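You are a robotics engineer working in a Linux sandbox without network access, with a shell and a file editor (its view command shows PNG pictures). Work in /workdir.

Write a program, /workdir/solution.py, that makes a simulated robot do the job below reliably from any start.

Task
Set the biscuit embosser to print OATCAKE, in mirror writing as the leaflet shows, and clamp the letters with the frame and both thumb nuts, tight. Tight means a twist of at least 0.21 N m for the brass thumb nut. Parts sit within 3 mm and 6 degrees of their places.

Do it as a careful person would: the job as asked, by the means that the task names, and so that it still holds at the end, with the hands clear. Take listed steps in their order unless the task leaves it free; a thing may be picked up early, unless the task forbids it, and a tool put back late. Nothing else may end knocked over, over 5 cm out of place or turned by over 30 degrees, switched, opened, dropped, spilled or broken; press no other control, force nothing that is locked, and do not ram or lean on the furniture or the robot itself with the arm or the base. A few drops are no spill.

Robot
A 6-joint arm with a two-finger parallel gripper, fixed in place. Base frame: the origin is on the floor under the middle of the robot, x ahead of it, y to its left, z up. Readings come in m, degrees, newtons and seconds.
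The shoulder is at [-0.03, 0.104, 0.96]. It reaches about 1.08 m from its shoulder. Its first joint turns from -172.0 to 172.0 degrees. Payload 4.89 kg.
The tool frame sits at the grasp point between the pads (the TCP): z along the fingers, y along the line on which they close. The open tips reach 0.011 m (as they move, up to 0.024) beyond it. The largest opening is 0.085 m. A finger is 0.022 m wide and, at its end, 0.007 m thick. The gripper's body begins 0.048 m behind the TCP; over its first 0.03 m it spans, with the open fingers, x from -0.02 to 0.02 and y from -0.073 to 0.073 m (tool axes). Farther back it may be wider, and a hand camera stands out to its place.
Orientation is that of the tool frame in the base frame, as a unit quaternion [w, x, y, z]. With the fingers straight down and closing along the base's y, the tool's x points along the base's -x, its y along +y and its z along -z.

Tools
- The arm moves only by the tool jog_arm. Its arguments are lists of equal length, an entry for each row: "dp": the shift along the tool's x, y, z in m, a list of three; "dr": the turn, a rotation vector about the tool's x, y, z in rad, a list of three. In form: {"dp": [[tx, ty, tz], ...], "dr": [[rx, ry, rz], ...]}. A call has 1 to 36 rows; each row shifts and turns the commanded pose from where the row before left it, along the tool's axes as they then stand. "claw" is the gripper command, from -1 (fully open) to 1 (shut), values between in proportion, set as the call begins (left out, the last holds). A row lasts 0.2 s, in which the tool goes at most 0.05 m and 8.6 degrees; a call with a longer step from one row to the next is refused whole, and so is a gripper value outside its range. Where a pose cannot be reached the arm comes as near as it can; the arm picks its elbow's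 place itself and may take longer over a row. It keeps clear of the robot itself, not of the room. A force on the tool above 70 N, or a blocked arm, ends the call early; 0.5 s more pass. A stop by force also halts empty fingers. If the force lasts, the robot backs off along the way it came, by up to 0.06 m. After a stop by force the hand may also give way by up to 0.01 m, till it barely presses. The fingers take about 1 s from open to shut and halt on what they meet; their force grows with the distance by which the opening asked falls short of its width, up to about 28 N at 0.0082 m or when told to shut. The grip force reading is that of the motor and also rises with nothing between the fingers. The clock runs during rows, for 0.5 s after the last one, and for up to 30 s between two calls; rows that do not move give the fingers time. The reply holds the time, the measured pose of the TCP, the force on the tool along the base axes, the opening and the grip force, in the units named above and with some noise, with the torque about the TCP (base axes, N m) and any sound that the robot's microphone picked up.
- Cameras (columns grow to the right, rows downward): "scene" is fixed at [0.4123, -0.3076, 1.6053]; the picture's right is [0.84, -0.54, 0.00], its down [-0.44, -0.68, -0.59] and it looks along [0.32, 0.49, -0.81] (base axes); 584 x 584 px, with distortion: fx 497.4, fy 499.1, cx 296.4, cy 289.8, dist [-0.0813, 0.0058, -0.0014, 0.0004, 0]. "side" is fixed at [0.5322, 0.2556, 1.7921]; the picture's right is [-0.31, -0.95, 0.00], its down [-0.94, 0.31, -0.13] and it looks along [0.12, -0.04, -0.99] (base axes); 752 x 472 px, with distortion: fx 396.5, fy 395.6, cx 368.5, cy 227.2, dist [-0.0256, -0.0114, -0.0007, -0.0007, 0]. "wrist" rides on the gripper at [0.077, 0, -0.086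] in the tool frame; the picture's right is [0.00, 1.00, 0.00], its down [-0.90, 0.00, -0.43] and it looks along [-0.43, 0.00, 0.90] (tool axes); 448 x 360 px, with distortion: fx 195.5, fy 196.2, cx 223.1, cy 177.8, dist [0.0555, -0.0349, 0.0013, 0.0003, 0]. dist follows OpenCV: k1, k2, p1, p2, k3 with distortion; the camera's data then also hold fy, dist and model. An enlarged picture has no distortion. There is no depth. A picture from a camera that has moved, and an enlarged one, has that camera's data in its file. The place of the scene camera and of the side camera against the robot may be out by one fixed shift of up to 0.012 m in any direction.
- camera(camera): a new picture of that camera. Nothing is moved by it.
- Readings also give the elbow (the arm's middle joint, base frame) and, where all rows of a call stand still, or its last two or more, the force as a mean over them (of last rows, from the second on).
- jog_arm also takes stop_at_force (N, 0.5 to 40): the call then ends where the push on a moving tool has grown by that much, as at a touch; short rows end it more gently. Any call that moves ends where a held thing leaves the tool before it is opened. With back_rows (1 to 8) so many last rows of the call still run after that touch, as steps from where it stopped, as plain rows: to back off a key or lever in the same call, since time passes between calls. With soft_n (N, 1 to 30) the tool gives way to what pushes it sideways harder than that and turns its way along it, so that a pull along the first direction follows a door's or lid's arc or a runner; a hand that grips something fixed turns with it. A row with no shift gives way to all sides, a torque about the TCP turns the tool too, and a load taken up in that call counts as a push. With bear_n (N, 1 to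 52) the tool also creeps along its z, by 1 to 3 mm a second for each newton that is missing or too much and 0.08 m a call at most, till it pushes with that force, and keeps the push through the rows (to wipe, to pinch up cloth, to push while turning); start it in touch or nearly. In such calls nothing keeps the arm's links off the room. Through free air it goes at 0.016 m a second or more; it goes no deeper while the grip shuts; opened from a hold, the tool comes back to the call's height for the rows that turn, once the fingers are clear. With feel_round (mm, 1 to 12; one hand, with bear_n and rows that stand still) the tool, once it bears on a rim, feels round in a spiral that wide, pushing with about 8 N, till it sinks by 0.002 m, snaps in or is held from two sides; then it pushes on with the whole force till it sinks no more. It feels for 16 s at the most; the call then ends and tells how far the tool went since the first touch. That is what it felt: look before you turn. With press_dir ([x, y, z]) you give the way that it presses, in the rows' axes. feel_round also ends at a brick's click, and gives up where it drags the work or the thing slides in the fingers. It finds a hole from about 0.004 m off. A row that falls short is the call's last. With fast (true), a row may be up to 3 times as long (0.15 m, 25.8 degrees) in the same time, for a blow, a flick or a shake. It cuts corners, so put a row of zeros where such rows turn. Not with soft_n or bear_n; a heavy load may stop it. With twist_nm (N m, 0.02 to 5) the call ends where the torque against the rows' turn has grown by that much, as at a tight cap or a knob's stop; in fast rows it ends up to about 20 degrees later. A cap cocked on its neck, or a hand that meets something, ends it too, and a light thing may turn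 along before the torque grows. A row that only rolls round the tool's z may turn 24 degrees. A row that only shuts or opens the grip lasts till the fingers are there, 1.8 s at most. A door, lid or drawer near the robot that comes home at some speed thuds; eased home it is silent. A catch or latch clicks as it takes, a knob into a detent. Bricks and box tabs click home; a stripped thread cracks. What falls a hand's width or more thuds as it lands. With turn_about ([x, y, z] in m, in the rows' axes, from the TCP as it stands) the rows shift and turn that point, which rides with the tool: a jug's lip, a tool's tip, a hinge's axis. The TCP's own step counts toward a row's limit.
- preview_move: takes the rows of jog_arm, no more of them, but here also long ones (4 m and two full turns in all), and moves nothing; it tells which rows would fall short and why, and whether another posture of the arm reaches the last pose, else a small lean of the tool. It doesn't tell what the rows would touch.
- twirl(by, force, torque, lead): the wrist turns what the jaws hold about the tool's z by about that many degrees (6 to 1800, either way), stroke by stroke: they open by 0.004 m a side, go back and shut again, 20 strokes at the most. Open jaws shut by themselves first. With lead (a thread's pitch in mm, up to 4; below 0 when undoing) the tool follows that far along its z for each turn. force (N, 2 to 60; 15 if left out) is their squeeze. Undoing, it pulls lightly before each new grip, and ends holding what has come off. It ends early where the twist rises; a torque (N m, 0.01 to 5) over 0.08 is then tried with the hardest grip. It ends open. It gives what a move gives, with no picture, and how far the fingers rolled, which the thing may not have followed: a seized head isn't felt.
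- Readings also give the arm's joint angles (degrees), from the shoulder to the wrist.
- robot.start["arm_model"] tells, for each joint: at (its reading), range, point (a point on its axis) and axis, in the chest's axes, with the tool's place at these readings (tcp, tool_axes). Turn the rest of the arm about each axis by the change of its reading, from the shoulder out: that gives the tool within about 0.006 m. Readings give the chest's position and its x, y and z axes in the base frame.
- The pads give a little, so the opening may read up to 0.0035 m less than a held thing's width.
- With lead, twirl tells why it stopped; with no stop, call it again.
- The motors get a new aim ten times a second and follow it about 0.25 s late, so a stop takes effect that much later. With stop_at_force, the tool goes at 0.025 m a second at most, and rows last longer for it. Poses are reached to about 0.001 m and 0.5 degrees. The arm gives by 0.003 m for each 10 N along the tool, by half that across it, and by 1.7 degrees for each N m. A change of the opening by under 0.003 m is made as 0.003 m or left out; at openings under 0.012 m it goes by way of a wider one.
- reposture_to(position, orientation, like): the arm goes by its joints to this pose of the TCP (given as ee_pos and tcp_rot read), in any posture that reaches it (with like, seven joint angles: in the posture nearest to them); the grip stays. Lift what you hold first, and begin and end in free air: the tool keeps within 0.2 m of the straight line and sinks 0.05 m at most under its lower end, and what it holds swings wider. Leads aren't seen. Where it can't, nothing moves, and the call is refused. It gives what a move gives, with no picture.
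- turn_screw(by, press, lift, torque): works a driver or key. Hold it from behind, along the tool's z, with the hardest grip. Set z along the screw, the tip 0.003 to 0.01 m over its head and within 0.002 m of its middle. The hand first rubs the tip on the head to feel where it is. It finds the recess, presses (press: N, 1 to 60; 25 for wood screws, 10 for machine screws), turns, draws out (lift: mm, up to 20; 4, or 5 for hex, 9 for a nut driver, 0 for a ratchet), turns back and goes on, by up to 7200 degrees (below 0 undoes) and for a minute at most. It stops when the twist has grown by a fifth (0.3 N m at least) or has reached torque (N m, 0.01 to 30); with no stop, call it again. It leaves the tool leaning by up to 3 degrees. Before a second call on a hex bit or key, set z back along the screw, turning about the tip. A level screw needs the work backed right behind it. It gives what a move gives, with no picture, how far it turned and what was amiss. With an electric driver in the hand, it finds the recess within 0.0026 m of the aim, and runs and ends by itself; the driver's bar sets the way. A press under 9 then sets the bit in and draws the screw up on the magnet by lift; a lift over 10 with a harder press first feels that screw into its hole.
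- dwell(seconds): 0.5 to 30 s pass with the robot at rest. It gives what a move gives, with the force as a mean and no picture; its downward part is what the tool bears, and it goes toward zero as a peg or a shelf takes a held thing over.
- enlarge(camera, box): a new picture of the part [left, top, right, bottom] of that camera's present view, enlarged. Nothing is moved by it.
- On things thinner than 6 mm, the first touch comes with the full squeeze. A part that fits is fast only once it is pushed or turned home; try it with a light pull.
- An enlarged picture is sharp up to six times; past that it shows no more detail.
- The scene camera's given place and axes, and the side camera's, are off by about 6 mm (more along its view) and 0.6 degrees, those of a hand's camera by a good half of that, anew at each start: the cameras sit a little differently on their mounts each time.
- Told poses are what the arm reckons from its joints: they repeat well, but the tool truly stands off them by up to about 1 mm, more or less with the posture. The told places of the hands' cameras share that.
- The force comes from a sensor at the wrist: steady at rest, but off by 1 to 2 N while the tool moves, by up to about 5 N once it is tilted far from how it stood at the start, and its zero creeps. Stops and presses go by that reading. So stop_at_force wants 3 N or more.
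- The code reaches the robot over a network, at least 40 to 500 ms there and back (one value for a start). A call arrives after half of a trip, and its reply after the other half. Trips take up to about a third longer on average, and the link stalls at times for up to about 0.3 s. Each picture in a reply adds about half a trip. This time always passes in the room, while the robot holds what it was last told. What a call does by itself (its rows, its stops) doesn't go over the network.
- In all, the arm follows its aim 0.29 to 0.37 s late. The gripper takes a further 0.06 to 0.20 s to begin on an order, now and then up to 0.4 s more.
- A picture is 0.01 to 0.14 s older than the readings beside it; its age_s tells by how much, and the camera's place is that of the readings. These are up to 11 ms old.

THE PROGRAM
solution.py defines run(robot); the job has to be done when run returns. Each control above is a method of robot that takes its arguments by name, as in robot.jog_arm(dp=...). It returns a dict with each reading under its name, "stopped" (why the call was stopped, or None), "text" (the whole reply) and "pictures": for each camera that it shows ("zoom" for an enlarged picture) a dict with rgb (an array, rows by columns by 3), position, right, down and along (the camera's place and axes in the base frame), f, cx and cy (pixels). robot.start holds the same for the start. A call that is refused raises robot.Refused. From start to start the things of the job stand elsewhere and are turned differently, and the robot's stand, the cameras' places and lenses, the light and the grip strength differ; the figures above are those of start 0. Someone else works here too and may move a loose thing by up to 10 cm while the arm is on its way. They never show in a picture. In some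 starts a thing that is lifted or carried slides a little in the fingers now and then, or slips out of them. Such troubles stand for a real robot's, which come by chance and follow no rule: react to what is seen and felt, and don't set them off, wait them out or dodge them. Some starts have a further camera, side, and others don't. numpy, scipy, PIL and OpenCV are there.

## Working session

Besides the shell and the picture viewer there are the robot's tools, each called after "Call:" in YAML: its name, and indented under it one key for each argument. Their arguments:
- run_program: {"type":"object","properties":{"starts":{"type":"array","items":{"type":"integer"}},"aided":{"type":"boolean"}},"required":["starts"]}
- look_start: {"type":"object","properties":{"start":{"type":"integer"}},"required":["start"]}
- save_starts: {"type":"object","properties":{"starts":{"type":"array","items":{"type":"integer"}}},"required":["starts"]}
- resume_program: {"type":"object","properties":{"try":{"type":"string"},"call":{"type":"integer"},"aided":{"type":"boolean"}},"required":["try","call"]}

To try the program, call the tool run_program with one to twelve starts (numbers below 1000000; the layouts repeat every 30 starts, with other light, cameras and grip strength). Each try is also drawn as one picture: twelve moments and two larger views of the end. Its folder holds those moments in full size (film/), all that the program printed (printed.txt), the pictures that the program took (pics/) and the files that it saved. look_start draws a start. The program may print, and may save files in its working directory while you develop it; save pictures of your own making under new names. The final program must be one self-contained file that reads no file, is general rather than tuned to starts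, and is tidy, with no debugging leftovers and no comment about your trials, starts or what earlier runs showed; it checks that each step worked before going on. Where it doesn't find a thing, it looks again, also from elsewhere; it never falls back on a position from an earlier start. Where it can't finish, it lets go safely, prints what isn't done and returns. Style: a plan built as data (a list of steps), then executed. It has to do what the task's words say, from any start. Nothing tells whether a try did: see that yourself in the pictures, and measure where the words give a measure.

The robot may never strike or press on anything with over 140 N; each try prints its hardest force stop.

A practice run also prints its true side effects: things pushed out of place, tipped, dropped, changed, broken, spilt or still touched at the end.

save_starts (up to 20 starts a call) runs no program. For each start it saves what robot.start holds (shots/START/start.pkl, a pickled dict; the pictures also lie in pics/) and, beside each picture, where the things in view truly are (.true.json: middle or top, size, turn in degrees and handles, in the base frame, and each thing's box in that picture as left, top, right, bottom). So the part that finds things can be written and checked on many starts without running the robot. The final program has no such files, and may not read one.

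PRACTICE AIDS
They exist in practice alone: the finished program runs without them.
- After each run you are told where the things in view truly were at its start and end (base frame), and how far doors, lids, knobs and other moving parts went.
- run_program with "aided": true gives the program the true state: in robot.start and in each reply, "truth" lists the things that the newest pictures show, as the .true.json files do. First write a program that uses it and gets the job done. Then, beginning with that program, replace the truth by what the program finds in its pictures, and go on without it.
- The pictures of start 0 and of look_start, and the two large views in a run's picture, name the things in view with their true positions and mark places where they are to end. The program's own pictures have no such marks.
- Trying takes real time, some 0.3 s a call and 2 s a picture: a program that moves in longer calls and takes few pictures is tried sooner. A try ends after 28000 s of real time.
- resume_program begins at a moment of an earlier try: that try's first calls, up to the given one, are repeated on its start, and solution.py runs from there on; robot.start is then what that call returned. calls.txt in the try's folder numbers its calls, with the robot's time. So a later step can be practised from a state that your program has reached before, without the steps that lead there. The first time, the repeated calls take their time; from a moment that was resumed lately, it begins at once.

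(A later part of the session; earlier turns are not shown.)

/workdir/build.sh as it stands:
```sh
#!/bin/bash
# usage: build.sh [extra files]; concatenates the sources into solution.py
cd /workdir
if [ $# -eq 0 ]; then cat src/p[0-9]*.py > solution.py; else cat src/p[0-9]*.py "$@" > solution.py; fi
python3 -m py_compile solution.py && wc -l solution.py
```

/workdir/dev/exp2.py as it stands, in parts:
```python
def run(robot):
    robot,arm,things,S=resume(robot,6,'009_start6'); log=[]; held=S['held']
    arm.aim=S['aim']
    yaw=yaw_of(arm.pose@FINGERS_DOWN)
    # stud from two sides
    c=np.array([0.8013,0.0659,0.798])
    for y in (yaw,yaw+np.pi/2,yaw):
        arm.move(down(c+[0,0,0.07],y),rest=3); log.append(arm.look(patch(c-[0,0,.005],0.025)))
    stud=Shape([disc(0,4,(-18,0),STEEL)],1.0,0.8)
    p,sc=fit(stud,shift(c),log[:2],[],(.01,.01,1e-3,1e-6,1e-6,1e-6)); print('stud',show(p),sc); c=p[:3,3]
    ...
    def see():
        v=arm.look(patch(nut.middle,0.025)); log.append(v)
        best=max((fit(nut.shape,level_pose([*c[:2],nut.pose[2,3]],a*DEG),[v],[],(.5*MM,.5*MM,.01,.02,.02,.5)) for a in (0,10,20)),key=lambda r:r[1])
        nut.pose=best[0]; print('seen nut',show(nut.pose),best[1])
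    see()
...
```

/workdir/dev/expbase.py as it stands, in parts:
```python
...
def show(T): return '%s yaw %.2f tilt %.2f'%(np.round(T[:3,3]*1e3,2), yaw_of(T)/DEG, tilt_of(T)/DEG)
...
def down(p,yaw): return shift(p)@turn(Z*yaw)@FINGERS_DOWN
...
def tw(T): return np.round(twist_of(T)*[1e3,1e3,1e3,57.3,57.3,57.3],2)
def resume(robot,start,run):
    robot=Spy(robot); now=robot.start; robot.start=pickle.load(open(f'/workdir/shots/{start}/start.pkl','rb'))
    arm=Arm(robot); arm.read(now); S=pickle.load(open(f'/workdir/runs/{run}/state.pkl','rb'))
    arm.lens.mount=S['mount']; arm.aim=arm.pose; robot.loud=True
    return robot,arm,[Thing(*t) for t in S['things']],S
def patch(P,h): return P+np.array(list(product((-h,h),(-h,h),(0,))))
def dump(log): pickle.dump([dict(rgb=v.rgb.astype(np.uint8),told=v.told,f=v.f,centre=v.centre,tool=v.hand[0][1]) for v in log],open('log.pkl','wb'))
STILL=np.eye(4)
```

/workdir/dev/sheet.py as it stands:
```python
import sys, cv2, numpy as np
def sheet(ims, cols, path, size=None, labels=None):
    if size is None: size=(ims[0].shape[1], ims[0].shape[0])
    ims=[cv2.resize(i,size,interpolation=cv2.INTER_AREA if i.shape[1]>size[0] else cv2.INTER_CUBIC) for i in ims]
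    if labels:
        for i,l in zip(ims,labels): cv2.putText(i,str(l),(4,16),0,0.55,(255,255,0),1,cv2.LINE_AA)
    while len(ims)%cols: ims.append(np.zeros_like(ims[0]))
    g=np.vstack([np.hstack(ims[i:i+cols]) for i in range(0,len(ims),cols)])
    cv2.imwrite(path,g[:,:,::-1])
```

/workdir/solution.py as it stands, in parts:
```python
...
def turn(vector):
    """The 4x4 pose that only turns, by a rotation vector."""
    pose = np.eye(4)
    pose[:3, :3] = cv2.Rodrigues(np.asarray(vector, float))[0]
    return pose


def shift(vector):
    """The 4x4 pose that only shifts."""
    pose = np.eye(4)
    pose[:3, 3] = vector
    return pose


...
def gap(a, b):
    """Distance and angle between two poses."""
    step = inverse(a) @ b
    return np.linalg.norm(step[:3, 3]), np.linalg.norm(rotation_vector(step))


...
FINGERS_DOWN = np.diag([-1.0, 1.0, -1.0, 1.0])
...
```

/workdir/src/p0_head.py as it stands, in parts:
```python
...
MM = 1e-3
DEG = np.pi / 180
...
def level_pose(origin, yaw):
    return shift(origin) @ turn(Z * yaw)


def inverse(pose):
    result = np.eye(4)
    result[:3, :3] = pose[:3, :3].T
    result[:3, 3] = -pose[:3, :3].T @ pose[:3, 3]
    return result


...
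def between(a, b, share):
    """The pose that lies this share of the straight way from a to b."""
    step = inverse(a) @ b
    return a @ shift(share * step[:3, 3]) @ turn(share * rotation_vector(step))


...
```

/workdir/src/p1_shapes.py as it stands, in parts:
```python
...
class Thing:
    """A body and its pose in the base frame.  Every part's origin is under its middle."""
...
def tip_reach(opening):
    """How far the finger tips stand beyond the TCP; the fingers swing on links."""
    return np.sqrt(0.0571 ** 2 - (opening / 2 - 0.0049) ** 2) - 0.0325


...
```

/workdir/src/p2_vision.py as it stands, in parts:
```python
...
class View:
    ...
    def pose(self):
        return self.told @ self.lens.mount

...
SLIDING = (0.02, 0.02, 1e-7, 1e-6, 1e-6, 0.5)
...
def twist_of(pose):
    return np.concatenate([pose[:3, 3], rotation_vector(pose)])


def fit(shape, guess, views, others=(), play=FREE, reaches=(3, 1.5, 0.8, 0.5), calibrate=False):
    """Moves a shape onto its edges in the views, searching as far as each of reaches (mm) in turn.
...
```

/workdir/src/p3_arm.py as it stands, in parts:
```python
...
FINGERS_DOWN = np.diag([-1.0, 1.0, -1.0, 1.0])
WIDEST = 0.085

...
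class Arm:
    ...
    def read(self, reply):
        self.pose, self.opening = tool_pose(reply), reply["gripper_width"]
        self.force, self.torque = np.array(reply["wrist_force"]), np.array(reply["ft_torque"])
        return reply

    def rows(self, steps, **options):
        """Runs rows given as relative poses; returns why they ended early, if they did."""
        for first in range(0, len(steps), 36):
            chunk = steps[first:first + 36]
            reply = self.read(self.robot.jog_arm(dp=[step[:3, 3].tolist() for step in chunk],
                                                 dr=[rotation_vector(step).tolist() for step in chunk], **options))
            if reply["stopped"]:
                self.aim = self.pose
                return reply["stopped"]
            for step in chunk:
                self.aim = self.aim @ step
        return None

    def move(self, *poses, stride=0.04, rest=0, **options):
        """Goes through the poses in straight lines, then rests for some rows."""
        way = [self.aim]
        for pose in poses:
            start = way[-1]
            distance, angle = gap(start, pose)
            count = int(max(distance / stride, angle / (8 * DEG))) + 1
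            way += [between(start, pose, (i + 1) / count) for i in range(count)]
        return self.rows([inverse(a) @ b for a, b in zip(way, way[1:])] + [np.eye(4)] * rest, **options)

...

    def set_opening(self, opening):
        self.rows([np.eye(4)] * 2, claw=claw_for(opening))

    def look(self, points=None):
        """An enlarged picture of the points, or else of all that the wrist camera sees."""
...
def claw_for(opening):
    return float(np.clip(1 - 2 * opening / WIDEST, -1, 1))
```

View /workdir/dev/a.png

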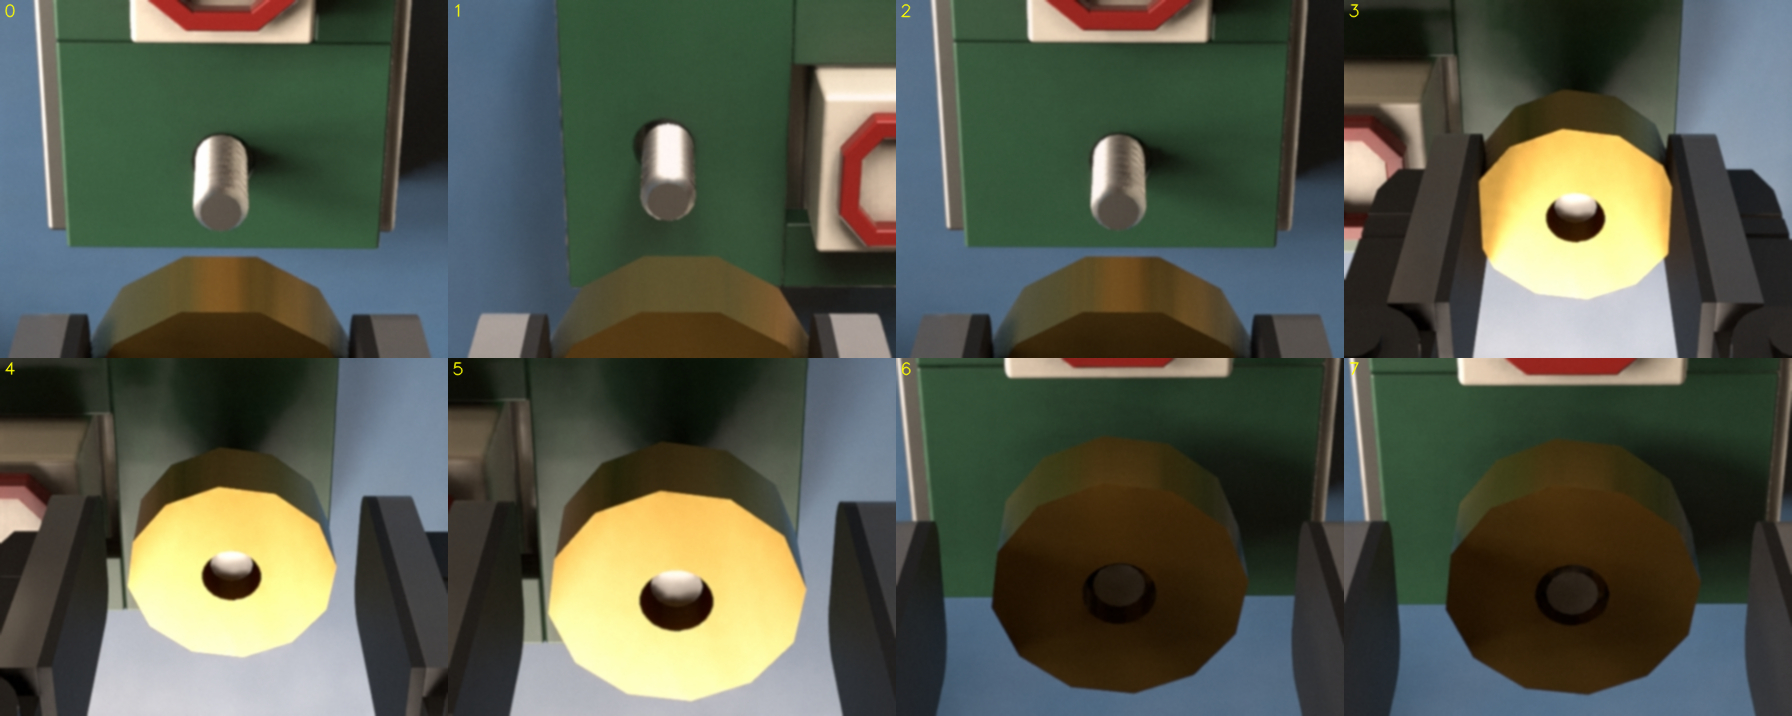

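```bash
cd /workdir; grep -n "stop_at_force=4" solution.py; cat runs/010_start6/calls.txt | sed -n 145,165p; python3 - <<'E'
import sys; sys.path.insert(0,'dev')
from lib import *
A=shift([.8,.06,.83])@turn(Z*-1.55)@FINGERS_DOWN
print(gap(A,shift([0,0,-0.02])@A))
E
```

```text
685:    arm.move(shift([0,0,-0.02])@arm.aim,stride=0.001,stop_at_force=4); arm.read(robot.dwell(seconds=0.5))
690:    arm.move(shift([0,0,0.002])@arm.aim,stride=0.001,stop_at_force=4,rest=2); z()
145 253.0 s jog_arm
146 254.3 s jog_arm
147 255.6 s jog_arm
148 256.9 s jog_arm
149 258.4 s jog_arm
150 258.5 s enlarge
151 262.2 s jog_arm
152 262.3 s enlarge
153 266.0 s jog_arm
154 266.1 s enlarge
155 267.9 s jog_arm
156 269.2 s jog_arm
157 270.5 s jog_arm
158 271.8 s jog_arm
159 273.1 s jog_arm
160 274.4 s jog_arm
161 275.5 s dwell
162 277.8 s jog_arm
163 279.5 s jog_arm
164 281.2 s jog_arm
165 282.9 s jog_arm
(np.float64(0.020000000000000018), np.float64(0.0))
```

```bash
cd /workdir; python3 - <<'E'
s=open('src/p3_arm.py').read()
old=s[s.index("        for first in range(0, len(steps), 36):"):s.index("    def move(self")]
new='''        for first in range(0, len(steps), 36):
            dp, dr = np.hsplit(np.array([twist_of(step) for step in steps[first:first + 36]]), 2)
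            reply = self.read(self.robot.jog_arm(dp=dp.tolist(), dr=dr.tolist(), **options))
            if reply["stopped"]:
                self.aim = self.pose
                return reply["stopped"]
            for row in zip(dp, dr):
                self.aim = self.aim @ shift(row[0]) @ turn(row[1])
        return None

'''
s=s.replace(old,new)
open('src/p3_arm.py','w').write(s)
E
cat > dev/exp3.py <<'E'
def run(robot):
    robot,arm,things,S=resume(robot,6,'009_start6'); log=[]
    held=shift([0,0,0.0315])@FINGERS_DOWN@turn(Z*15*DEG)
    yaw=-89*DEG; c=np.array([0.8008,0.0660,0.798])
    robot.loud=False
    arm.move(shift([0,0,0.004])@arm.aim,rest=2)
    rng=np.random.default_rng(0); base=down(c+[0,0,0.045],yaw)
    for d in [(0,0,0),(0,0.3,0),(0,0.6,0),(0,0.9,0),(0,1.2,0),(0,0.6,0),(0,0,0),(0.4,0,0),(0.8,0,0),(1.2,0,0),(0,0,0),(0,0,-3),(0,0,-6),(0,0,0),(0,0,20),(0,0,0),(20,0,0),(0,0,0)]:
        arm.move(shift(np.array(d)*MM)@base,rest=1); print(d,np.round((arm.pose[:3,3]-arm.aim[:3,3])*1e3,1),tw(inverse(arm.aim)@arm.pose)[3:])
    robot.loud=True
    arm.move(down(c+[0,0,0.035],yaw),rest=1)
    arm.move(shift([0,0,-0.022])@arm.aim,stride=0.002,stop_at_force=5)
    print('nut',show(arm.pose@held))
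    arm.rows([turn(Z*20*DEG)]*3+[STILL],bear_n=4); arm.aim=arm.pose
    nut=Thing('nut',arm.pose@held)
    def see():
        v=arm.look(patch(nut.middle,0.025)); log.append(v)
        best=max((fit(nut.shape,level_pose([*c[:2],nut.pose[2,3]],a*DEG),[v],[],(.5*MM,.5*MM,.01,.02,.02,.5)) for a in (0,10,20)),key=lambda r:r[1])
        nut.pose=best[0]; print('seen nut',show(nut.pose),best[1])
    OPEN=0.035
    def roll(by,claw,**kw):
        n=int(abs(by)/24.01)+1
        return arm.rows([STILL]+[turn(Z*by/n*DEG)]*n,claw=claw,**kw)
    arm.set_opening(OPEN); see()
    top=nut.pose[2,3]+0.016
    # long strokes
    arm.move(down([*c[:2],0.795+tip_reach(0.029)],yaw+120*DEG),rest=1)
    for i in range(4):
        roll(240,claw_for(0.024),twist_nm=0.12); roll(-240,claw_for(OPEN))
    see()
    # sector strokes about yaw 0 or 180 (closing axis across the bed is yaw -89)
    arm.move(down([*c[:2],0.795+tip_reach(0.029)],yaw+30*DEG),rest=1)
    start=down([*c[:2],0.788+tip_reach(0.029)],yaw+30*DEG)
    arm.move(start,rest=1,stop_at_force=5)
    for i in range(30):
        if roll(60,claw_for(0.024),twist_nm=0.12): break
        roll(-60,claw_for(OPEN))
        if i%6==5: see()
    arm.set_opening(OPEN); see(); arm.move(start,rest=1)
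    arm.set_opening(0)
    for i in range(25):
        arm.rows([turn(Z*2*DEG),STILL,STILL])
        if abs(arm.torque[2])>0.36: break
    log.append(arm.look())
    arm.set_opening(OPEN); see()
    arm.move(shift([0,0,0.06])@arm.aim,rest=2); log.append(arm.look())
    dump(log)
E
./build.sh dev/expbase.py dev/exp3.py
```

```text
718 solution.py
```

Call:
resume_program:
  try: "009_start6"
  call: 148
  aided: true

```text
start 6: the program ran to its end; ended at 448 s after 120 calls; force stops 0; side effects: none; picture: runs/011_start6/film.png
truly, at the start (base frame, m): embosser bed middle [0.801, 0.175, 0.774], turned -89.0 degrees; letter o block middle [0.874, 0.294, 0.766], turned -57.0 degrees; letter a block middle [0.774, -0.166, 0.766], turned 112.0 degrees; letter t block middle [0.88, 0.46, 0.765], turned 111.0 degrees; letter c block middle [0.871, 0.12, 0.766], turned -3.0 degrees; letter a block middle [0.655, -0.029, 0.766], turned 23.0 degrees; letter k block middle [0.543, 0.216, 0.755], turned 100.0 degrees; letter e block middle [0.693, -0.161, 0.766], turned -65.0 degrees; clamp frame middle [0.625, 0.2, 0.767], turned -90.0 degrees; brass thumb nut middle [0.53, 0.311, 0.748], turned -19.0 degrees; brass thumb nut middle [0.57, -0.073, 0.758], turned -147.0 degrees; letter l block middle [0.715, 0.0, 0.766], turned -81.0 degrees; raspberry pot middle [0.525, -0.477, 0.763], turned -90.0 degrees; plum pot middle [0.6, -0.477, 0.763], turned -90.0 degrees; gooseberry pot middle [0.45, -0.477, 0.763], turned -90.0 degrees; apricot pot middle [0.675, -0.477, 0.763], turned -90.0 degrees
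truly, at the end (base frame, m): embosser bed middle [0.799, 0.176, 0.774], turned -89.0 degrees; letter o block middle [0.8, 0.098, 0.778], turned -89.0 degrees; letter a block middle [0.8, 0.123, 0.777], turned -89.0 degrees; letter t block middle [0.88, 0.46, 0.765], turned 111.0 degrees; letter c block middle [0.871, 0.12, 0.766], turned -3.0 degrees; letter a block middle [0.655, -0.029, 0.766], turned 23.0 degrees; letter k block middle [0.543, 0.216, 0.755], turned 100.0 degrees; letter e block middle [0.798, 0.254, 0.778], turned -89.0 degrees; clamp frame middle [0.799, 0.175, 0.778], turned -89.0 degrees; brass thumb nut middle [0.801, 0.064, 0.785], turned -26.0 degrees; brass thumb nut middle [0.57, -0.073, 0.758], turned -147.0 degrees; letter l block middle [0.715, 0.0, 0.766], turned -81.0 degrees; blue prep board middle [0.735, 0.2, 0.752], turned -90.0 degrees; embosser leaflet middle [1.008, 0.2, 0.873], turned -90.0 degrees; letter r block middle [0.805, 0.47, 0.766], turned -94.0 degrees
 -0.55] T [0.02, 0.01, 0.09] w 0.0276 44.8 
   #99 jog_arm {'dp': 3} | t424 p [800.1  65.4 811.5] yaw -62.4 F [-2.55, -1.78, -0.84] T [0.06, 0.06, 0.1] w 0.0276 44.5 
   #100 jog_arm {'dp': 3} | t426 p [800.2  65.4 811.5] yaw -64.3 F [-2.93, -1.55, -0.42] T [-0.01, -0.04, 0.1] w 0.0276 45.0 
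   #101 jog_arm {'dp': 3} | t427 p [800.3  65.4 811.5] yaw -66.4 F [-3.25, -1.43, -0.36] T [-0.06, -0.06, 0.13] w 0.0276 44.6 
   #102 jog_arm {'dp': 3} | t428 p [800.3  65.4 811.5] yaw -68.2 F [-2.37, -1.38, 0.45] T [-0.01, 0.06, 0.14] w 0.0276 44.5 
   #103 jog_arm {'dp': 3} | t429 p [800.4  65.5 811.5] yaw -70.3 F [-3.04, -1.6, 0.3] T [-0.03, -0.07, 0.17] w 0.0276 44.3 
   #104 jog_arm {'dp': 3} | t431 p [800.5  65.5 811.5] yaw -72.2 F [-2.49, -1.91, 0.27] T [0.04, 0.03, 0.19] w 0.0276 44.4 
   #105 jog_arm {'dp': 3} | t432 p [800.3  65.7 811.2] yaw -74.5 F [-2.67, -2.07, -0.13] T [0.08, 0.0, 0.19] w 0.0276 44.9 
   #106 jog_arm {'dp': 3} | t433 p [800.3  65.7 811.2] yaw -76.2 F [-2.22, -1.82, -0.15] T [-0.02, 0.1, 0.2] w 0.0276 44.6 
   #107 jog_arm {'dp': 3} | t435 p [800.4  65.7 811.1] yaw -78.3 F [-2.43, -2.01, -0.24] T [0.07, 0.05, 0.19] w 0.0276 45.0 
   #108 jog_arm {'dp': 3} | t436 p [800.4  65.8 811.1] yaw -80.2 F [0.01, -0.42, -0.05] T [-0.01, 0.03, 0.22] w 0.0276 44.6 
   #109 jog_arm {'dp': 3} | t437 p [800.5  65.8 811.1] yaw -82.3 F [0.82, 0.01, 0.41] T [-0.01, 0.1, 0.24] w 0.0276 45.1 
   #110 jog_arm {'dp': 3} | t439 p [800.5  65.8 811.1] yaw -84.1 F [0.87, -0.16, -0.41] T [-0.03, 0.14, 0.3] w 0.0276 44.3 
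   #111 jog_arm {'dp': 3} | t440 p [800.6  65.8 811.1] yaw -86.3 F [1.18, 0.15, -0.2] T [-0.04, 0.15, 0.29] w 0.0276 45.3 
   #112 jog_arm {'dp': 3} | t441 p [800.6  65.8 811.1] yaw -88.1 F [0.39, 0.14, -0.59] T [-0.03, 0.04, 0.28] w 0.0276 43.9 
   #113 jog_arm {'dp': 3} | t443 p [800.7  65.8 811.1] yaw -90.1 F [0.79, -0.47, -0.11] T [0.06, 0.08, 0.32] w 0.0276 44.5 
   #114 jog_arm {'dp': 3} | t444 p [800.8  65.8 811.1] yaw -92.1 F [1.13, -0.21, -0.27] T [0.0, 0.11, 0.33] w 0.0276 44.6 
   #115 jog_arm {'dp': 3} | t445 p [800.8  65.9 811.1] yaw -94.1 F [0.32, 0.01, 0.06] T [-0.08, -0.05, 0.37] w 0.0276 44.2 
   #117 jog_arm {'dp': 2, 'claw': 0.17647058823529405} | t447 p [800.8  65.9 811.1] yaw -94.7 F [0.12, -0.05, -0.03] T [0.04, 0.01, 0.01] w 0.0348 0.2 
seen nut [800.61  65.62 778.01] yaw 4.05 tilt 0.34 0.7248067969320577
   #119 jog_arm {'dp': 4} | t448 p [800.7  65.9 872. ] yaw -94.7 F [-0.19, 0.62, -0.7] T [-0.14, 0.03, 0.01] w 0.0348 0.1
```

```bash
cd /workdir; cat runs/011_start6/printed.txt | cut -c1-330
```

```text
(0, 0, 0) [ 0.  -0.7 -0. ] [-0.08  0.08  0.35]
(0, 0.3, 0) [ 0.  -1.  -0.1] [-0.08  0.08  0.35]
(0, 0.6, 0) [ 0.  -1.3 -0.1] [-0.08  0.08  0.35]
(0, 0.9, 0) [-0.5 -0.7  0.4] [-0.08  0.08  0.35]
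(0, 1.2, 0) [ 0.2 -0.7  0.2] [-0.08  0.08  0.35]
(0, 0.6, 0) [ 0.2 -0.2  0.3] [-0.08  0.08  0.35]
(0, 0, 0) [ 0.  -0.9  0.1] [-0.08  0.08  0.35]
(0.4, 0, 0) [-0.4 -0.9 -0. ] [-0.08  0.08  0.35]
(0.8, 0, 0) [ 0.  -0.4 -0.4] [-0.08  0.08  0.35]
(1.2, 0, 0) [-0.4 -0.4 -0.3] [-0.08  0.08  0.35]
(0, 0, 0) [ 0.  -0.9 -0.2] [-0.08  0.08  0.35]
(0, 0, -3) [-0.1 -0.8 -0.2] [-0.08  0.08  0.35]
(0, 0, -6) [ 0.  -0.7 -0. ] [-0.08  0.08  0.35]
(0, 0, 0) [-0.1 -1.   0.2] [-0.08  0.08  0.35]
(0, 0, 20) [-0.3 -0.6 -0.1] [0.   0.   0.35]
(0, 0, 0) [ 0.  -0.5 -0.3] [-0.08  0.08  0.35]
(20, 0, 0) [-0.3 -0.5 -0. ] [0.   0.   0.35]
(0, 0, 0) [ 0.3 -0.8 -0.1] [-0.08  0.08  0.35]
   #20 jog_arm {'dp': 2} | t279 p [801.   65.3 832.8] yaw -89.4 F [0.0, 0.2, -0.6] T [-0.02, 0.01, 0.03] w 0.0289 45.2 
   #21 jog_arm {'dp': 12, 'stop_at_force': 5} | t282 p [801.1  65.3 817.1] yaw -89.4 F [-0.2, -0.1, -2.2] T [0.0, 0.01, 0.04] w 0.0281 44.1 stopped in row 11: the force on the tool changed by as much as was asked; the commanded pose now lies on the row's line, as far along as the tool got
nut [801.1  65.3 785.6] yaw -74.35 tilt 0.00
   #22 jog_arm {'dp': 4, 'bear_n': 4} | t284 p [801.3  65.2 816.8] yaw -149.6 F [-0.6, 0.4, 3.3] T [-0.06, 0.17, 0.05] w 0.0281 44.7 
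   #23 jog_arm {'dp': 2, 'claw': 0.17647058823529405} | t286 p [801.3  65.2 816.9] yaw -149.7 F [0.66, 0.57, -0.08] T [-0.09, 0.13, 0.01] w 0.0348 0.0 
seen nut [801.09  66.4  785.91] yaw 8.59 tilt 0.58 0.9228911013336769
   #25 jog_arm {'dp': 24} | t287 p [800.4  63.6 815.5] yaw 179.1 F [0.2, -0.2, -0.1] T [0.04, 0.04, 0.0] w 0.0348 0.1 out of reach, approached as far as the arm can: row 5 (row 5: joint 6 at its end (1 is at the shoulder); short by 0.001 m and 7.0 degrees)
   #26 jog_arm {'dp': 11, 'claw': 0.43529411764705883, 'twist_nm': 0.12} | t289 p [800.6  64.9 815.7] yaw 179.1 F [0.0, 3.2, 1.8] T [0.01, 0.01, -0.03] w 0.0296 34.9 out of reach, approached as far as the arm can: row 2 (row 2: joint 6 at its end (1 is at the shoulder); short by 0.001 m and 24.0 degrees)
   #27 jog_arm {'dp': 11, 'claw': 0.17647058823529405} | t292 p [800.5  63.3 815.4] yaw 59.1 F [-0.5, 0.1, -0.7] T [-0.01, -0.05, 0.0] w 0.0348 0.2 
   #28 jog_arm {'dp': 11, 'claw': 0.43529411764705883, 'twist_nm': 0.12} | t296 p [801.5  63.9 814.6] yaw 179.2 F [3.4, 1.0, -0.4] T [0.04, 0.03, 0.04] w 0.0296 34.4 
   #29 jog_arm {'dp': 11, 'claw': 0.17647058823529405} | t299 p [800.8  63.2 815.4] yaw 59.0 F [0.2, 0.3, -0.5] T [-0.03, 0.04, 0.0] w 0.0348 0.0 
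   #30 jog_arm {'dp': 11, 'claw': 0.43529411764705883, 'twist_nm': 0.12} | t303 p [800.6  63.9 814.6] yaw 179.0 F [-1.6, 2.7, -0.9] T [-0.04, 0.02, 0.03] w 0.0276 21.6 
   #31 jog_arm {'dp': 11, 'claw': 0.17647058823529405} | t306 p [800.3  62.9 815.2] yaw 59.2 F [-0.1, 0.4, -0.6] T [-0.06, -0.01, 0.02] w 0.0351 0.1 
   #32 jog_arm {'dp': 11, 'claw': 0.43529411764705883, 'twist_nm': 0.12} | t309 p [801.2  64.  814.6] yaw 179.1 F [3.0, 1.2, -0.4] T [-0.07, -0.13, 0.03] w 0.0296 34.2 
   #33 jog_arm {'dp': 11, 'claw': 0.17647058823529405} | t312 p [800.5  63.3 815.2] yaw 59.2 F [0.1, -0.2, -0.4] T [0.03, 0.02, 0.0] w 0.0348 0.1 
seen nut [800.8   64.68 783.3 ] yaw 7.09 tilt 0.39 0.8907281875159714
   #35 jog_arm {'dp': 13} | t316 p [800.5  63.2 815.5] yaw -30.9 F [0.2, 0.3, -0.2] T [-0.03, 0.05, 0.02] w 0.0348 0.1 
   #36 jog_arm {'dp': 2, 'stop_at_force': 5} | t317 p [800.5  63.  812.7] yaw -30.9 F [-0.6, 0.2, 0.9] T [-0.04, -0.06, 0.02] w 0.0348 0.0 stopped in row 2: the force on the tool changed by as much as was asked; the commanded pose now lies on the row's line, as far along as the tool got
   #37 jog_arm {'dp': 4, 'claw': 0.43529411764705883, 'twist_nm': 0.12} | t319 p [800.5  63.5 812.9] yaw -91.0 F [-0.4, 0.2, 0.2] T [0.0, 0.03, 0.04] w 0.0296 33.6 
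   #38 jog_arm {'dp': 4, 'claw': 0.17647058823529405} | t321 p [800.5  63.5 812.9] yaw -30.9 F [-0.3, 1.0, -0.1] T [-0.17, -0.04, 0.0] w 0.0348 0.1 
   #39 jog_arm {'dp': 4, 'claw': 0.43529411764705883, 'twist_nm': 0.12} | t323 p [800.2  63.8 813.1] yaw -90.9 F [-1.5, 2.6, -0.4] T [-0.03, 0.05, 0.05] w 0.0276 22.1 
   #40 jog_arm {'dp': 4, 'claw': 0.17647058823529405} | t325 p [800.4  63.3 812.9] yaw -30.9 F [0.7, -0.1, -0.8] T [-0.05, 0.07, 0.01] w 0.0351 0.1 
   #41 jog_arm {'dp': 4, 'claw': 0.43529411764705883, 'twist_nm': 0.12} | t327 p [800.2  63.6 813. ] yaw -90.6 F [-0.6, -0.6, -0.6] T [0.05, -0.07, 0.04] w 0.0296 33.7 
   #42 jog_arm {'dp': 4, 'claw': 0.17647058823529405} | t328 p [801.   63.2 812.9] yaw -30.9 F [-0.1, 0.4, 0.4] T [-0.08, -0.01, 0.0] w 0.0348 0.1 
   #43 jog_arm {'dp': 4, 'claw': 0.43529411764705883, 'twist_nm': 0.12} | t330 p [800.4  63.1 812.8] yaw -91.0 F [-1.2, -0.3, -1.2] T [0.06, -0.1, 0.03] w 0.0296 34.3 
   #44 jog_arm {'dp': 4, 'claw': 0.17647058823529405} | t332 p [800.4  63.  812.8] yaw -30.7 F [0.5, 0.7, -0.7] T [-0.09, 0.08, 0.02] w 0.0348 0.1 
   #45 jog_arm {'dp': 4, 'claw': 0.43529411764705883, 'twist_nm': 0.12} | t334 p [800.3  63.4 812.9] yaw -90.6 F [-0.5, 0.1, -0.4] T [0.01, 0.04, 0.04] w 0.0276 21.2 
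   #46 jog_arm {'dp': 4, 'claw': 0.17647058823529405} | t335 p [800.5  63.1 812.8] yaw -30.6 F [-0.1, 0.8, -0.1] T [-0.16, -0.03, -0.01] w 0.0351 0.1 
   #47 jog_arm {'dp': 4, 'claw': 0.43529411764705883, 'twist_nm': 0.12} | t338 p [800.3  63.5 813. ] yaw -91.0 F [0.3, 0.2, -0.3] T [0.04, 0.13, 0.04] w 0.0296 37.6 
   #48 jog_arm {'dp': 4, 'claw': 0.17647058823529405} | t339 p [800.4  63.4 812.8] yaw -30.9 F [0.6, -0.4, 0.2] T [0.05, 0.11, 0.0] w 0.0348 0.0 
seen nut [800.07  65.29 782.3 ] yaw 6.92 tilt 0.41 0.949770387643583
   #50 jog_arm {'dp': 4, 'claw': 0.43529411764705883, 'twist_nm': 0.12} | t341 p [800.5  63.9 813.1] yaw -91.1 F [-0.9, 2.6, -0.7] T [-0.02, 0.02, 0.05] w 0.0296 34.6 
   #51 jog_arm {'dp': 4, 'claw': 0.17647058823529405} | t343 p [800.5  63.  813.1] yaw -30.8 F [0.3, 0.7, -0.2] T [-0.11, 0.05, 0.01] w 0.0348 0.0 
   #52 jog_arm {'dp': 4, 'claw': 0.43529411764705883, 'twist_nm': 0.12} | t345 p [800.4  63.4 812.9] yaw -91.0 F [-1.1, 0.1, -0.3] T [0.04, -0.05, 0.03] w 0.0276 21.2 
   #53 jog_arm {'dp': 4, 'claw': 0.17647058823529405} | t347 p [800.9  63.2 813.2] yaw -31.0 F [1.5, -0.6, 0.3] T [-0.01, 0.02, -0.02] w 0.0351 0.1 
   #54 jog_arm {'dp': 4, 'claw': 0.43529411764705883, 'twist_nm': 0.12} | t348 p [800.3  63.1 813. ] yaw -90.8 F [-0.3, 0.2, -0.2] T [0.02, 0.03, 0.04] w 0.0296 37.6 
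   #55 jog_arm {'dp': 4, 'claw': 0.17647058823529405} | t350 p [800.5  63.1 812.9] yaw -30.7 F [0.1, 0.4, 0.4] T [-0.05, 0.05, 0.02] w 0.0348 0.1 
   #56 jog_arm {'dp': 4, 'claw': 0.43529411764705883, 'twist_nm': 0.12} | t352 p [800.4  63.3 813. ] yaw -90.8 F [-0.9, 1.3, -0.3] T [-0.2, -0.15, 0.04] w 0.0296 34.1 
   #57 jog_arm {'dp': 4, 'claw': 0.17647058823529405} | t354 p [800.6  63.3 812.9] yaw -30.9 F [0.3, -0.3, 0.2] T [-0.04, 0.02, 0.0] w 0.0348 0.1 
   #58 jog_arm {'dp': 4, 'claw': 0.43529411764705883, 'twist_nm': 0.12} | t356 p [800.3  63.3 813. ] yaw -91.0 F [0.4, 1.0, -0.8] T [-0.11, 0.12, 0.03] w 0.0276 21.8 
   #59 jog_arm {'dp': 4, 'claw': 0.17647058823529405} | t358 p [800.8  63.1 813.3] yaw -30.7 F [0.0, -0.5, 0.0] T [0.02, -0.02, 0.01] w 0.0351 0.0 
   #60 jog_arm {'dp': 4, 'claw': 0.43529411764705883, 'twist_nm': 0.12} | t359 p [800.3  63.4 813.1] yaw -90.9 F [0.3, 0.0, -0.3] T [0.05, 0.07, 0.05] w 0.0296 38.0 
   #61 jog_arm {'dp': 4, 'claw': 0.17647058823529405} | t361 p [800.5  63.2 812.9] yaw -30.9 F [-0.4, -0.1, 0.6] T [0.0, 0.03, 0.02] w 0.0348 0.0 
seen nut [799.98  65.3  781.25] yaw 6.51 tilt 0.67 0.936805571100247
   #63 jog_arm {'dp': 4, 'claw': 0.43529411764705883, 'twist_nm': 0.12} | t363 p [800.3  63.4 813. ] yaw -90.9 F [0.8, 0.0, -0.9] T [0.0, 0.08, 0.04] w 0.0296 33.9 
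   #64 jog_arm {'dp': 4, 'claw': 0.17647058823529405} | t365 p [800.4  63.3 813. ] yaw -30.7 F [0.9, -0.4, 0.0] T [-0.01, 0.05, -0.01] w 0.0348 0.0 
   #65 jog_arm {'dp': 4, 'claw': 0.43529411764705883, 'twist_nm': 0.12} | t368 p [800.3  63.5 813.1] yaw -91.0 F [-0.4, 1.3, -0.7] T [0.03, -0.02, 0.03] w 0.0276 21.2 
   #66 jog_arm {'dp': 4, 'claw': 0.17647058823529405} | t369 p [800.8  63.1 813.3] yaw -30.7 F [1.6, -1.2, -0.1] T [0.07, 0.02, -0.02] w 0.0351 0.3 
   #67 jog_arm {'dp': 4, 'claw': 0.43529411764705883, 'twist_nm': 0.12} | t371 p [800.3  62.8 813.1] yaw -90.9 F [0.0, 0.1, -0.6] T [-0.08, 0.11, 0.04] w 0.0296 32.9 
   #68 jog_arm {'dp': 4, 'claw': 0.17647058823529405} | t373 p [800.5  62.7 812.9] yaw -30.9 F [-0.1, 0.0, 0.4] T [0.0, 0.03, 0.01] w 0.0348 0.0 
   #69 jog_arm {'dp': 4, 'claw': 0.43529411764705883, 'twist_nm': 0.12} | t375 p [800.2  63.1 812.9] yaw -91.0 F [-0.8, 0.0, -0.1] T [-0.02, -0.1, -0.01] w 0.0296 34.4 
   #70 jog_arm {'dp': 4, 'claw': 0.17647058823529405} | t377 p [800.4  63.1 813. ] yaw -31.0 F [0.4, 0.3, -1.4] T [-0.04, 0.08, 0.03] w 0.0348 0.2 
   #71 jog_arm {'dp': 4, 'claw': 0.43529411764705883, 'twist_nm': 0.12} | t379 p [800.4  63.4 813. ] yaw -90.8 F [-0.3, 0.1, 0.3] T [0.02, -0.05, 0.05] w 0.0276 21.1 
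   #72 jog_arm {'dp': 4, 'claw': 0.17647058823529405} | t380 p [800.7  63.1 813.2] yaw -30.9 F [0.1, 0.0, -0.5] T [-0.15, 0.0, 0.01] w 0.0351 0.1 
   #73 jog_arm {'dp': 4, 'claw': 0.43529411764705883, 'twist_nm': 0.12} | t382 p [800.2  63.1 813. ] yaw -91.0 F [-0.4, 0.2, -0.4] T [-0.03, -0.01, 0.05] w 0.0296 33.2 
   #74 jog_arm {'dp': 4, 'claw': 0.17647058823529405} | t384 p [800.8  62.8 813.3] yaw -30.9 F [0.7, -1.1, -0.1] T [0.09, 0.08, 0.01] w 0.0356 0.3 
seen nut [799.7   65.19 780.04] yaw 7.02 tilt 0.47 0.8012659667450155
   #76 jog_arm {'dp': 4, 'claw': 0.43529411764705883, 'twist_nm': 0.12} | t386 p [800.3  63.5 813. ] yaw -90.8 F [-1.9, -0.3, -1.0] T [0.05, -0.29, 0.04] w 0.0296 34.7 
   #77 jog_arm {'dp': 4, 'claw': 0.17647058823529405} | t388 p [801.   63.1 813.3] yaw -30.8 F [2.5, -0.3, -0.3] T [-0.01, 0.06, -0.03] w 0.0356 0.1 
   #78 jog_arm {'dp': 4, 'claw': 0.43529411764705883, 'twist_nm': 0.12} | t390 p [800.3  63.4 812.7] yaw -90.8 F [-0.7, 0.6, -0.8] T [-0.08, -0.06, 0.04] w 0.0276 21.0 
   #79 jog_arm {'dp': 4, 'claw': 0.17647058823529405} | t392 p [800.9  63.1 813.2] yaw -31.0 F [2.3, -0.3, 0.5] T [-0.11, -0.01, -0.05] w 0.0351 0.2 
   #80 jog_arm {'dp': 4, 'claw': 0.43529411764705883, 'twist_nm': 0.12} | t393 p [800.3  63.1 813. ] yaw -90.8 F [-1.0, 0.6, -0.3] T [-0.05, -0.12, 0.04] w 0.0296 36.6 
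   #81 jog_arm {'dp': 4, 'claw': 0.17647058823529405} | t395 p [800.9  62.9 813. ] yaw -30.7 F [1.6, -0.7, -1.0] T [0.01, 0.04, -0.02] w 0.0356 0.1 
   #82 jog_arm {'dp': 4, 'claw': 0.43529411764705883, 'twist_nm': 0.12} | t397 p [800.3  63.1 813. ] yaw -91.0 F [-1.8, 0.2, -0.3] T [-0.02, -0.17, 0.05] w 0.0296 34.7 
   #83 jog_arm {'dp': 4, 'claw': 0.17647058823529405} | t399 p [800.5  62.8 813. ] yaw -31.0 F [0.5, 0.0, -0.6] T [0.01, 0.08, 0.01] w 0.0348 0.1 
   #84 jog_arm {'dp': 4, 'claw': 0.43529411764705883, 'twist_nm': 0.12} | t401 p [800.3  63.  812.8] yaw -90.6 F [-0.1, 0.1, -0.4] T [0.06, 0.09, 0.05] w 0.0276 21.2 
   #85 jog_arm {'dp': 4, 'claw': 0.17647058823529405} | t403 p [800.5  62.9 813. ] yaw -30.9 F [0.4, -0.1, -0.6] T [-0.06, 0.03, 0.01] w 0.0351 0.1 
   #86 jog_arm {'dp': 4, 'claw': 0.43529411764705883, 'twist_nm': 0.12} | t405 p [800.2  63.2 813.1] yaw -91.0 F [-0.1, 0.1, -0.7] T [0.0, 0.04, 0.06] w 0.0296 32.6 
   #87 jog_arm {'dp': 4, 'claw': 0.17647058823529405} | t406 p [801.   62.7 813.1] yaw -30.9 F [1.8, -0.9, 0.3] T [-0.04, -0.06, -0.05] w 0.0356 0.0 
seen nut [799.63  65.25 779.03] yaw 33.37 tilt 0.52 0.8039843779785807
   #89 jog_arm {'dp': 4, 'claw': 0.43529411764705883, 'twist_nm': 0.12} | t409 p [800.2  63.1 813.1] yaw -90.9 F [-0.2, 0.2, -0.3] T [-0.01, 0.02, 0.05] w 0.0296 34.5 
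   #90 jog_arm {'dp': 4, 'claw': 0.17647058823529405} | t410 p [800.4  63.  813. ] yaw -30.9 F [0.8, -0.1, -0.6] T [0.0, 0.13, 0.02] w 0.0343 0.1 
   #91 jog_arm {'dp': 4, 'claw': 0.43529411764705883, 'twist_nm': 0.12} | t412 p [800.2  63.1 813. ] yaw -90.6 F [0.0, -0.4, -0.6] T [0.07, 0.09, 0.06] w 0.0276 21.3 
   #92 jog_arm {'dp': 4, 'claw': 0.17647058823529405} | t414 p [800.1  62.8 812.9] yaw -30.9 F [1.0, -0.3, -0.8] T [-0.08, 0.1, 0.0] w 0.0351 0.1 
   #93 jog_arm {'dp': 4, 'claw': 0.43529411764705883, 'twist_nm': 0.12} | t416 p [800.2  63.3 813. ] yaw -89.7 F [0.1, 0.0, -0.5] T [0.01, 0.05, -0.11] w 0.0296 33.2 stopped in row 4: the torque grew by the amount asked; the commanded pose is now the measured one
   #94 jog_arm {'dp': 2, 'claw': 0.17647058823529405} | t418 p [800.2  63.3 813. ] yaw -89.5 F [0.3, -0.01, -0.69] T [0.03, 0.06, 0.01] w 0.0356 0.1 
seen nut [800.37  65.59 778.21] yaw 8.73 tilt 0.31 0.6751750733160419
   #96 jog_arm {'dp': 5} | t420 p [800.7  66.1 811.5] yaw -58.6 F [0.7, -0.1, -0.5] T [0.02, 0.11, 0.01] w 0.0356 0.1 
   #97 jog_arm {'dp': 2, 'claw': 1.0} | t421 p [800.   65.3 811.5] yaw -58.7 F [-2.08, -0.89, -0.13] T [-0.15, 0.09, -0.01] w 0.0276 44.2 
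   #98 jog_arm {'dp': 3} | t423 p [800.   65.3 811.5] yaw -60.6 F [-2.73, -1.42, -0.55] T [0.02, 0.01, 0.09] w 0.0276 44.8 
   #99 jog_arm {'dp': 3} | t424 p [800.1  65.4 811.5] yaw -62.4 F [-2.55, -1.78, -0.84] T [0.06, 0.06, 0.1] w 0.0276 44.5 
   #100 jog_arm {'dp': 3} | t426 p [800.2  65.4 811.5] yaw -64.3 F [-2.93, -1.55, -0.42] T [-0.01, -0.04, 0.1] w 0.0276 45.0 
   #101 jog_arm {'dp': 3} | t427 p [800.3  65.4 811.5] yaw -66.4 F [-3.25, -1.43, -0.36] T [-0.06, -0.06, 0.13] w 0.0276 44.6 
   #102 jog_arm {'dp': 3} | t428 p [800.3  65.4 811.5] yaw -68.2 F [-2.37, -1.38, 0.45] T [-0.01, 0.06, 0.14] w 0.0276 44.5 
   #103 jog_arm {'dp': 3} | t429 p [800.4  65.5 811.5] yaw -70.3 F [-3.04, -1.6, 0.3] T [-0.03, -0.07, 0.17] w 0.0276 44.3 
   #104 jog_arm {'dp': 3} | t431 p [800.5  65.5 811.5] yaw -72.2 F [-2.49, -1.91, 0.27] T [0.04, 0.03, 0.19] w 0.0276 44.4 
   #105 jog_arm {'dp': 3} | t432 p [800.3  65.7 811.2] yaw -74.5 F [-2.67, -2.07, -0.13] T [0.08, 0.0, 0.19] w 0.0276 44.9 
   #106 jog_arm {'dp': 3} | t433 p [800.3  65.7 811.2] yaw -76.2 F [-2.22, -1.82, -0.15] T [-0.02, 0.1, 0.2] w 0.0276 44.6 
   #107 jog_arm {'dp': 3} | t435 p [800.4  65.7 811.1] yaw -78.3 F [-2.43, -2.01, -0.24] T [0.07, 0.05, 0.19] w 0.0276 45.0 
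   #108 jog_arm {'dp': 3} | t436 p [800.4  65.8 811.1] yaw -80.2 F [0.01, -0.42, -0.05] T [-0.01, 0.03, 0.22] w 0.0276 44.6 
   #109 jog_arm {'dp': 3} | t437 p [800.5  65.8 811.1] yaw -82.3 F [0.82, 0.01, 0.41] T [-0.01, 0.1, 0.24] w 0.0276 45.1 
   #110 jog_arm {'dp': 3} | t439 p [800.5  65.8 811.1] yaw -84.1 F [0.87, -0.16, -0.41] T [-0.03, 0.14, 0.3] w 0.0276 44.3 
   #111 jog_arm {'dp': 3} | t440 p [800.6  65.8 811.1] yaw -86.3 F [1.18, 0.15, -0.2] T [-0.04, 0.15, 0.29] w 0.0276 45.3 
   #112 jog_arm {'dp': 3} | t441 p [800.6  65.8 811.1] yaw -88.1 F [0.39, 0.14, -0.59] T [-0.03, 0.04, 0.28] w 0.0276 43.9 
   #113 jog_arm {'dp': 3} | t443 p [800.7  65.8 811.1] yaw -90.1 F [0.79, -0.47, -0.11] T [0.06, 0.08, 0.32] w 0.0276 44.5 
   #114 jog_arm {'dp': 3} | t444 p [800.8  65.8 811.1] yaw -92.1 F [1.13, -0.21, -0.27] T [0.0, 0.11, 0.33] w 0.0276 44.6 
   #115 jog_arm {'dp': 3} | t445 p [800.8  65.9 811.1] yaw -94.1 F [0.32, 0.01, 0.06] T [-0.08, -0.05, 0.37] w 0.0276 44.2 
   #117 jog_arm {'dp': 2, 'claw': 0.17647058823529405} | t447 p [800.8  65.9 811.1] yaw -94.7 F [0.12, -0.05, -0.03] T [0.04, 0.01, 0.01] w 0.0348 0.2 
seen nut [800.61  65.62 778.01] yaw 4.05 tilt 0.34 0.7248067969320577
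   #119 jog_arm {'dp': 4} | t448 p [800.7  65.9 872. ] yaw -94.7 F [-0.19, 0.62, -0.7] T [-0.14, 0.03, 0.01] w 0.0348 0.1 
```

```bash
cd /workdir; python3 - <<'E'
s=open('src/p3_arm.py').read()
old=s[s.index("            if reply[\"stopped\"]:"):s.index("    def set_opening")]
new='''            if reply["stopped"] or "bear_n" in options:
                self.aim, self.readings = self.pose, 0
                return reply["stopped"]
            for row in zip(dp, dr):
                self.aim = self.aim @ shift(row[0]) @ turn(row[1])
        return None

    def move(self, *poses, stride=0.04, rest=False, **options):
        """Goes through the poses in straight lines.  A rest, in free air, improves the reckoned aim."""
        way = [self.aim]
        for pose in poses:
            start = way[-1]
            distance, angle = gap(start, pose)
            count = int(max(distance / stride, angle / (8 * DEG))) + 1
            way += [between(start, pose, (i + 1) / count) for i in range(count)]
        stopped = self.rows([inverse(a) @ b for a, b in zip(way, way[1:])] + [STILL] * 2 * rest, **options)
        if rest and not stopped:
            self.readings += 1
            self.aim = between(self.aim, self.pose, max(1 / self.readings, 0.25))
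        return stopped

'''
s=s.replace(old,new).replace("        self.aim = self.pose\n        picture","        self.aim, self.readings = self.pose, 1\n        picture").replace("WIDEST = 0.085","STILL = np.eye(4)\nWIDEST = 0.085").replace("self.rows([np.eye(4)] * 2, claw","self.rows([STILL], claw")
open('src/p3_arm.py','w').write(s)
E
cat > dev/exp4.py <<'E'
def run(robot):
    robot,arm,things,S=resume(robot,6,'009_start6'); log=[]; arm.readings=0
    bed=Thing('bed',level_pose([0.80138,0.17607,0.74995],-89.04*DEG))
    held=shift([0,0,0.013+tip_reach(0.026)])@FINGERS_DOWN
    if (arm.pose@held)[:3,0]@bed.pose[:3,0]<0: held=held@turn(Z*np.pi)
    robot.loud=False
    goal=lambda x,z:bed.pose@shift([x*MM,0,z*MM])
    def measure(x):
        nonlocal held
        arm.move(goal(x,26)@inverse(held),rest=True)
        blk=Thing('O',arm.pose@held)
        v=arm.look(patch(goal(x,20)[:3,3],0.045)); log.append(v)
        p,sc=fit(blk.shape,blk.pose,[v],[],(2*MM,1*MM,.3*MM,.005,.005,.01)); print('in hand',tw(inverse(blk.pose)@p),sc); held=inverse(arm.pose)@p
        b,sc=fit(bed.shape,bed.pose,[v],[(blk.shape,p)],SLIDING,(2,1,.6)); print('bed',tw(inverse(bed.pose)@b),sc); bed.pose=b
    x=26
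    arm.move(goal(x,52)@inverse(held),rest=True); measure(x); measure(x)
    for dx,dy in ((0,0),(.6,0),(-.6,0),(0,.6),(0,-.6),(1.2,0),(-1.2,0),(0,1.2),(0,-1.2),(1.8,0),(-1.8,0),(0,1.8),(0,-1.8)):
        off=shift([dx*MM,dy*MM,0])
        arm.move(goal(x,32)@off@inverse(held),rest=True)
        arm.move(goal(x,23)@off@inverse(held),rest=True); a=tw(inverse(goal(x,12))@arm.pose@held)
        arm.move(goal(x,8)@off@inverse(held),stride=0.002,stop_at_force=8); b=tw(inverse(goal(x,12))@arm.pose@held)
        print((dx,dy),'before',a[[0,1,5]],'after',b[:3],arm.force)
        if b[2]>3:
            arm.rows([STILL]*5,bear_n=10); print('    bear',tw(inverse(goal(x,12))@arm.pose@held)[:3],arm.force)
        arm.move(shift([0,0,0.015])@arm.aim,rest=True,stride=0.01)
        if abs(dx+dy)>1: measure(x)
    robot.loud=True
    for dx,dy in ((2.5,0),(-2,2)):
        off=shift([dx*MM,dy*MM,0])
        arm.move(goal(x,23)@off@inverse(held),rest=True)
        arm.move(goal(x,8)@off@inverse(held),stride=0.002,stop_at_force=4)
        arm.rows([STILL]*3,bear_n=5,feel_round=4); print('    feel',tw(inverse(goal(x,12))@arm.pose@held)[:3],arm.force)
        arm.move(shift([0,0,0.015])@arm.aim,rest=True,stride=0.01); measure(x)
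    dump(log)
E
./build.sh dev/expbase.py dev/exp4.py
```

```text
702 solution.py
```

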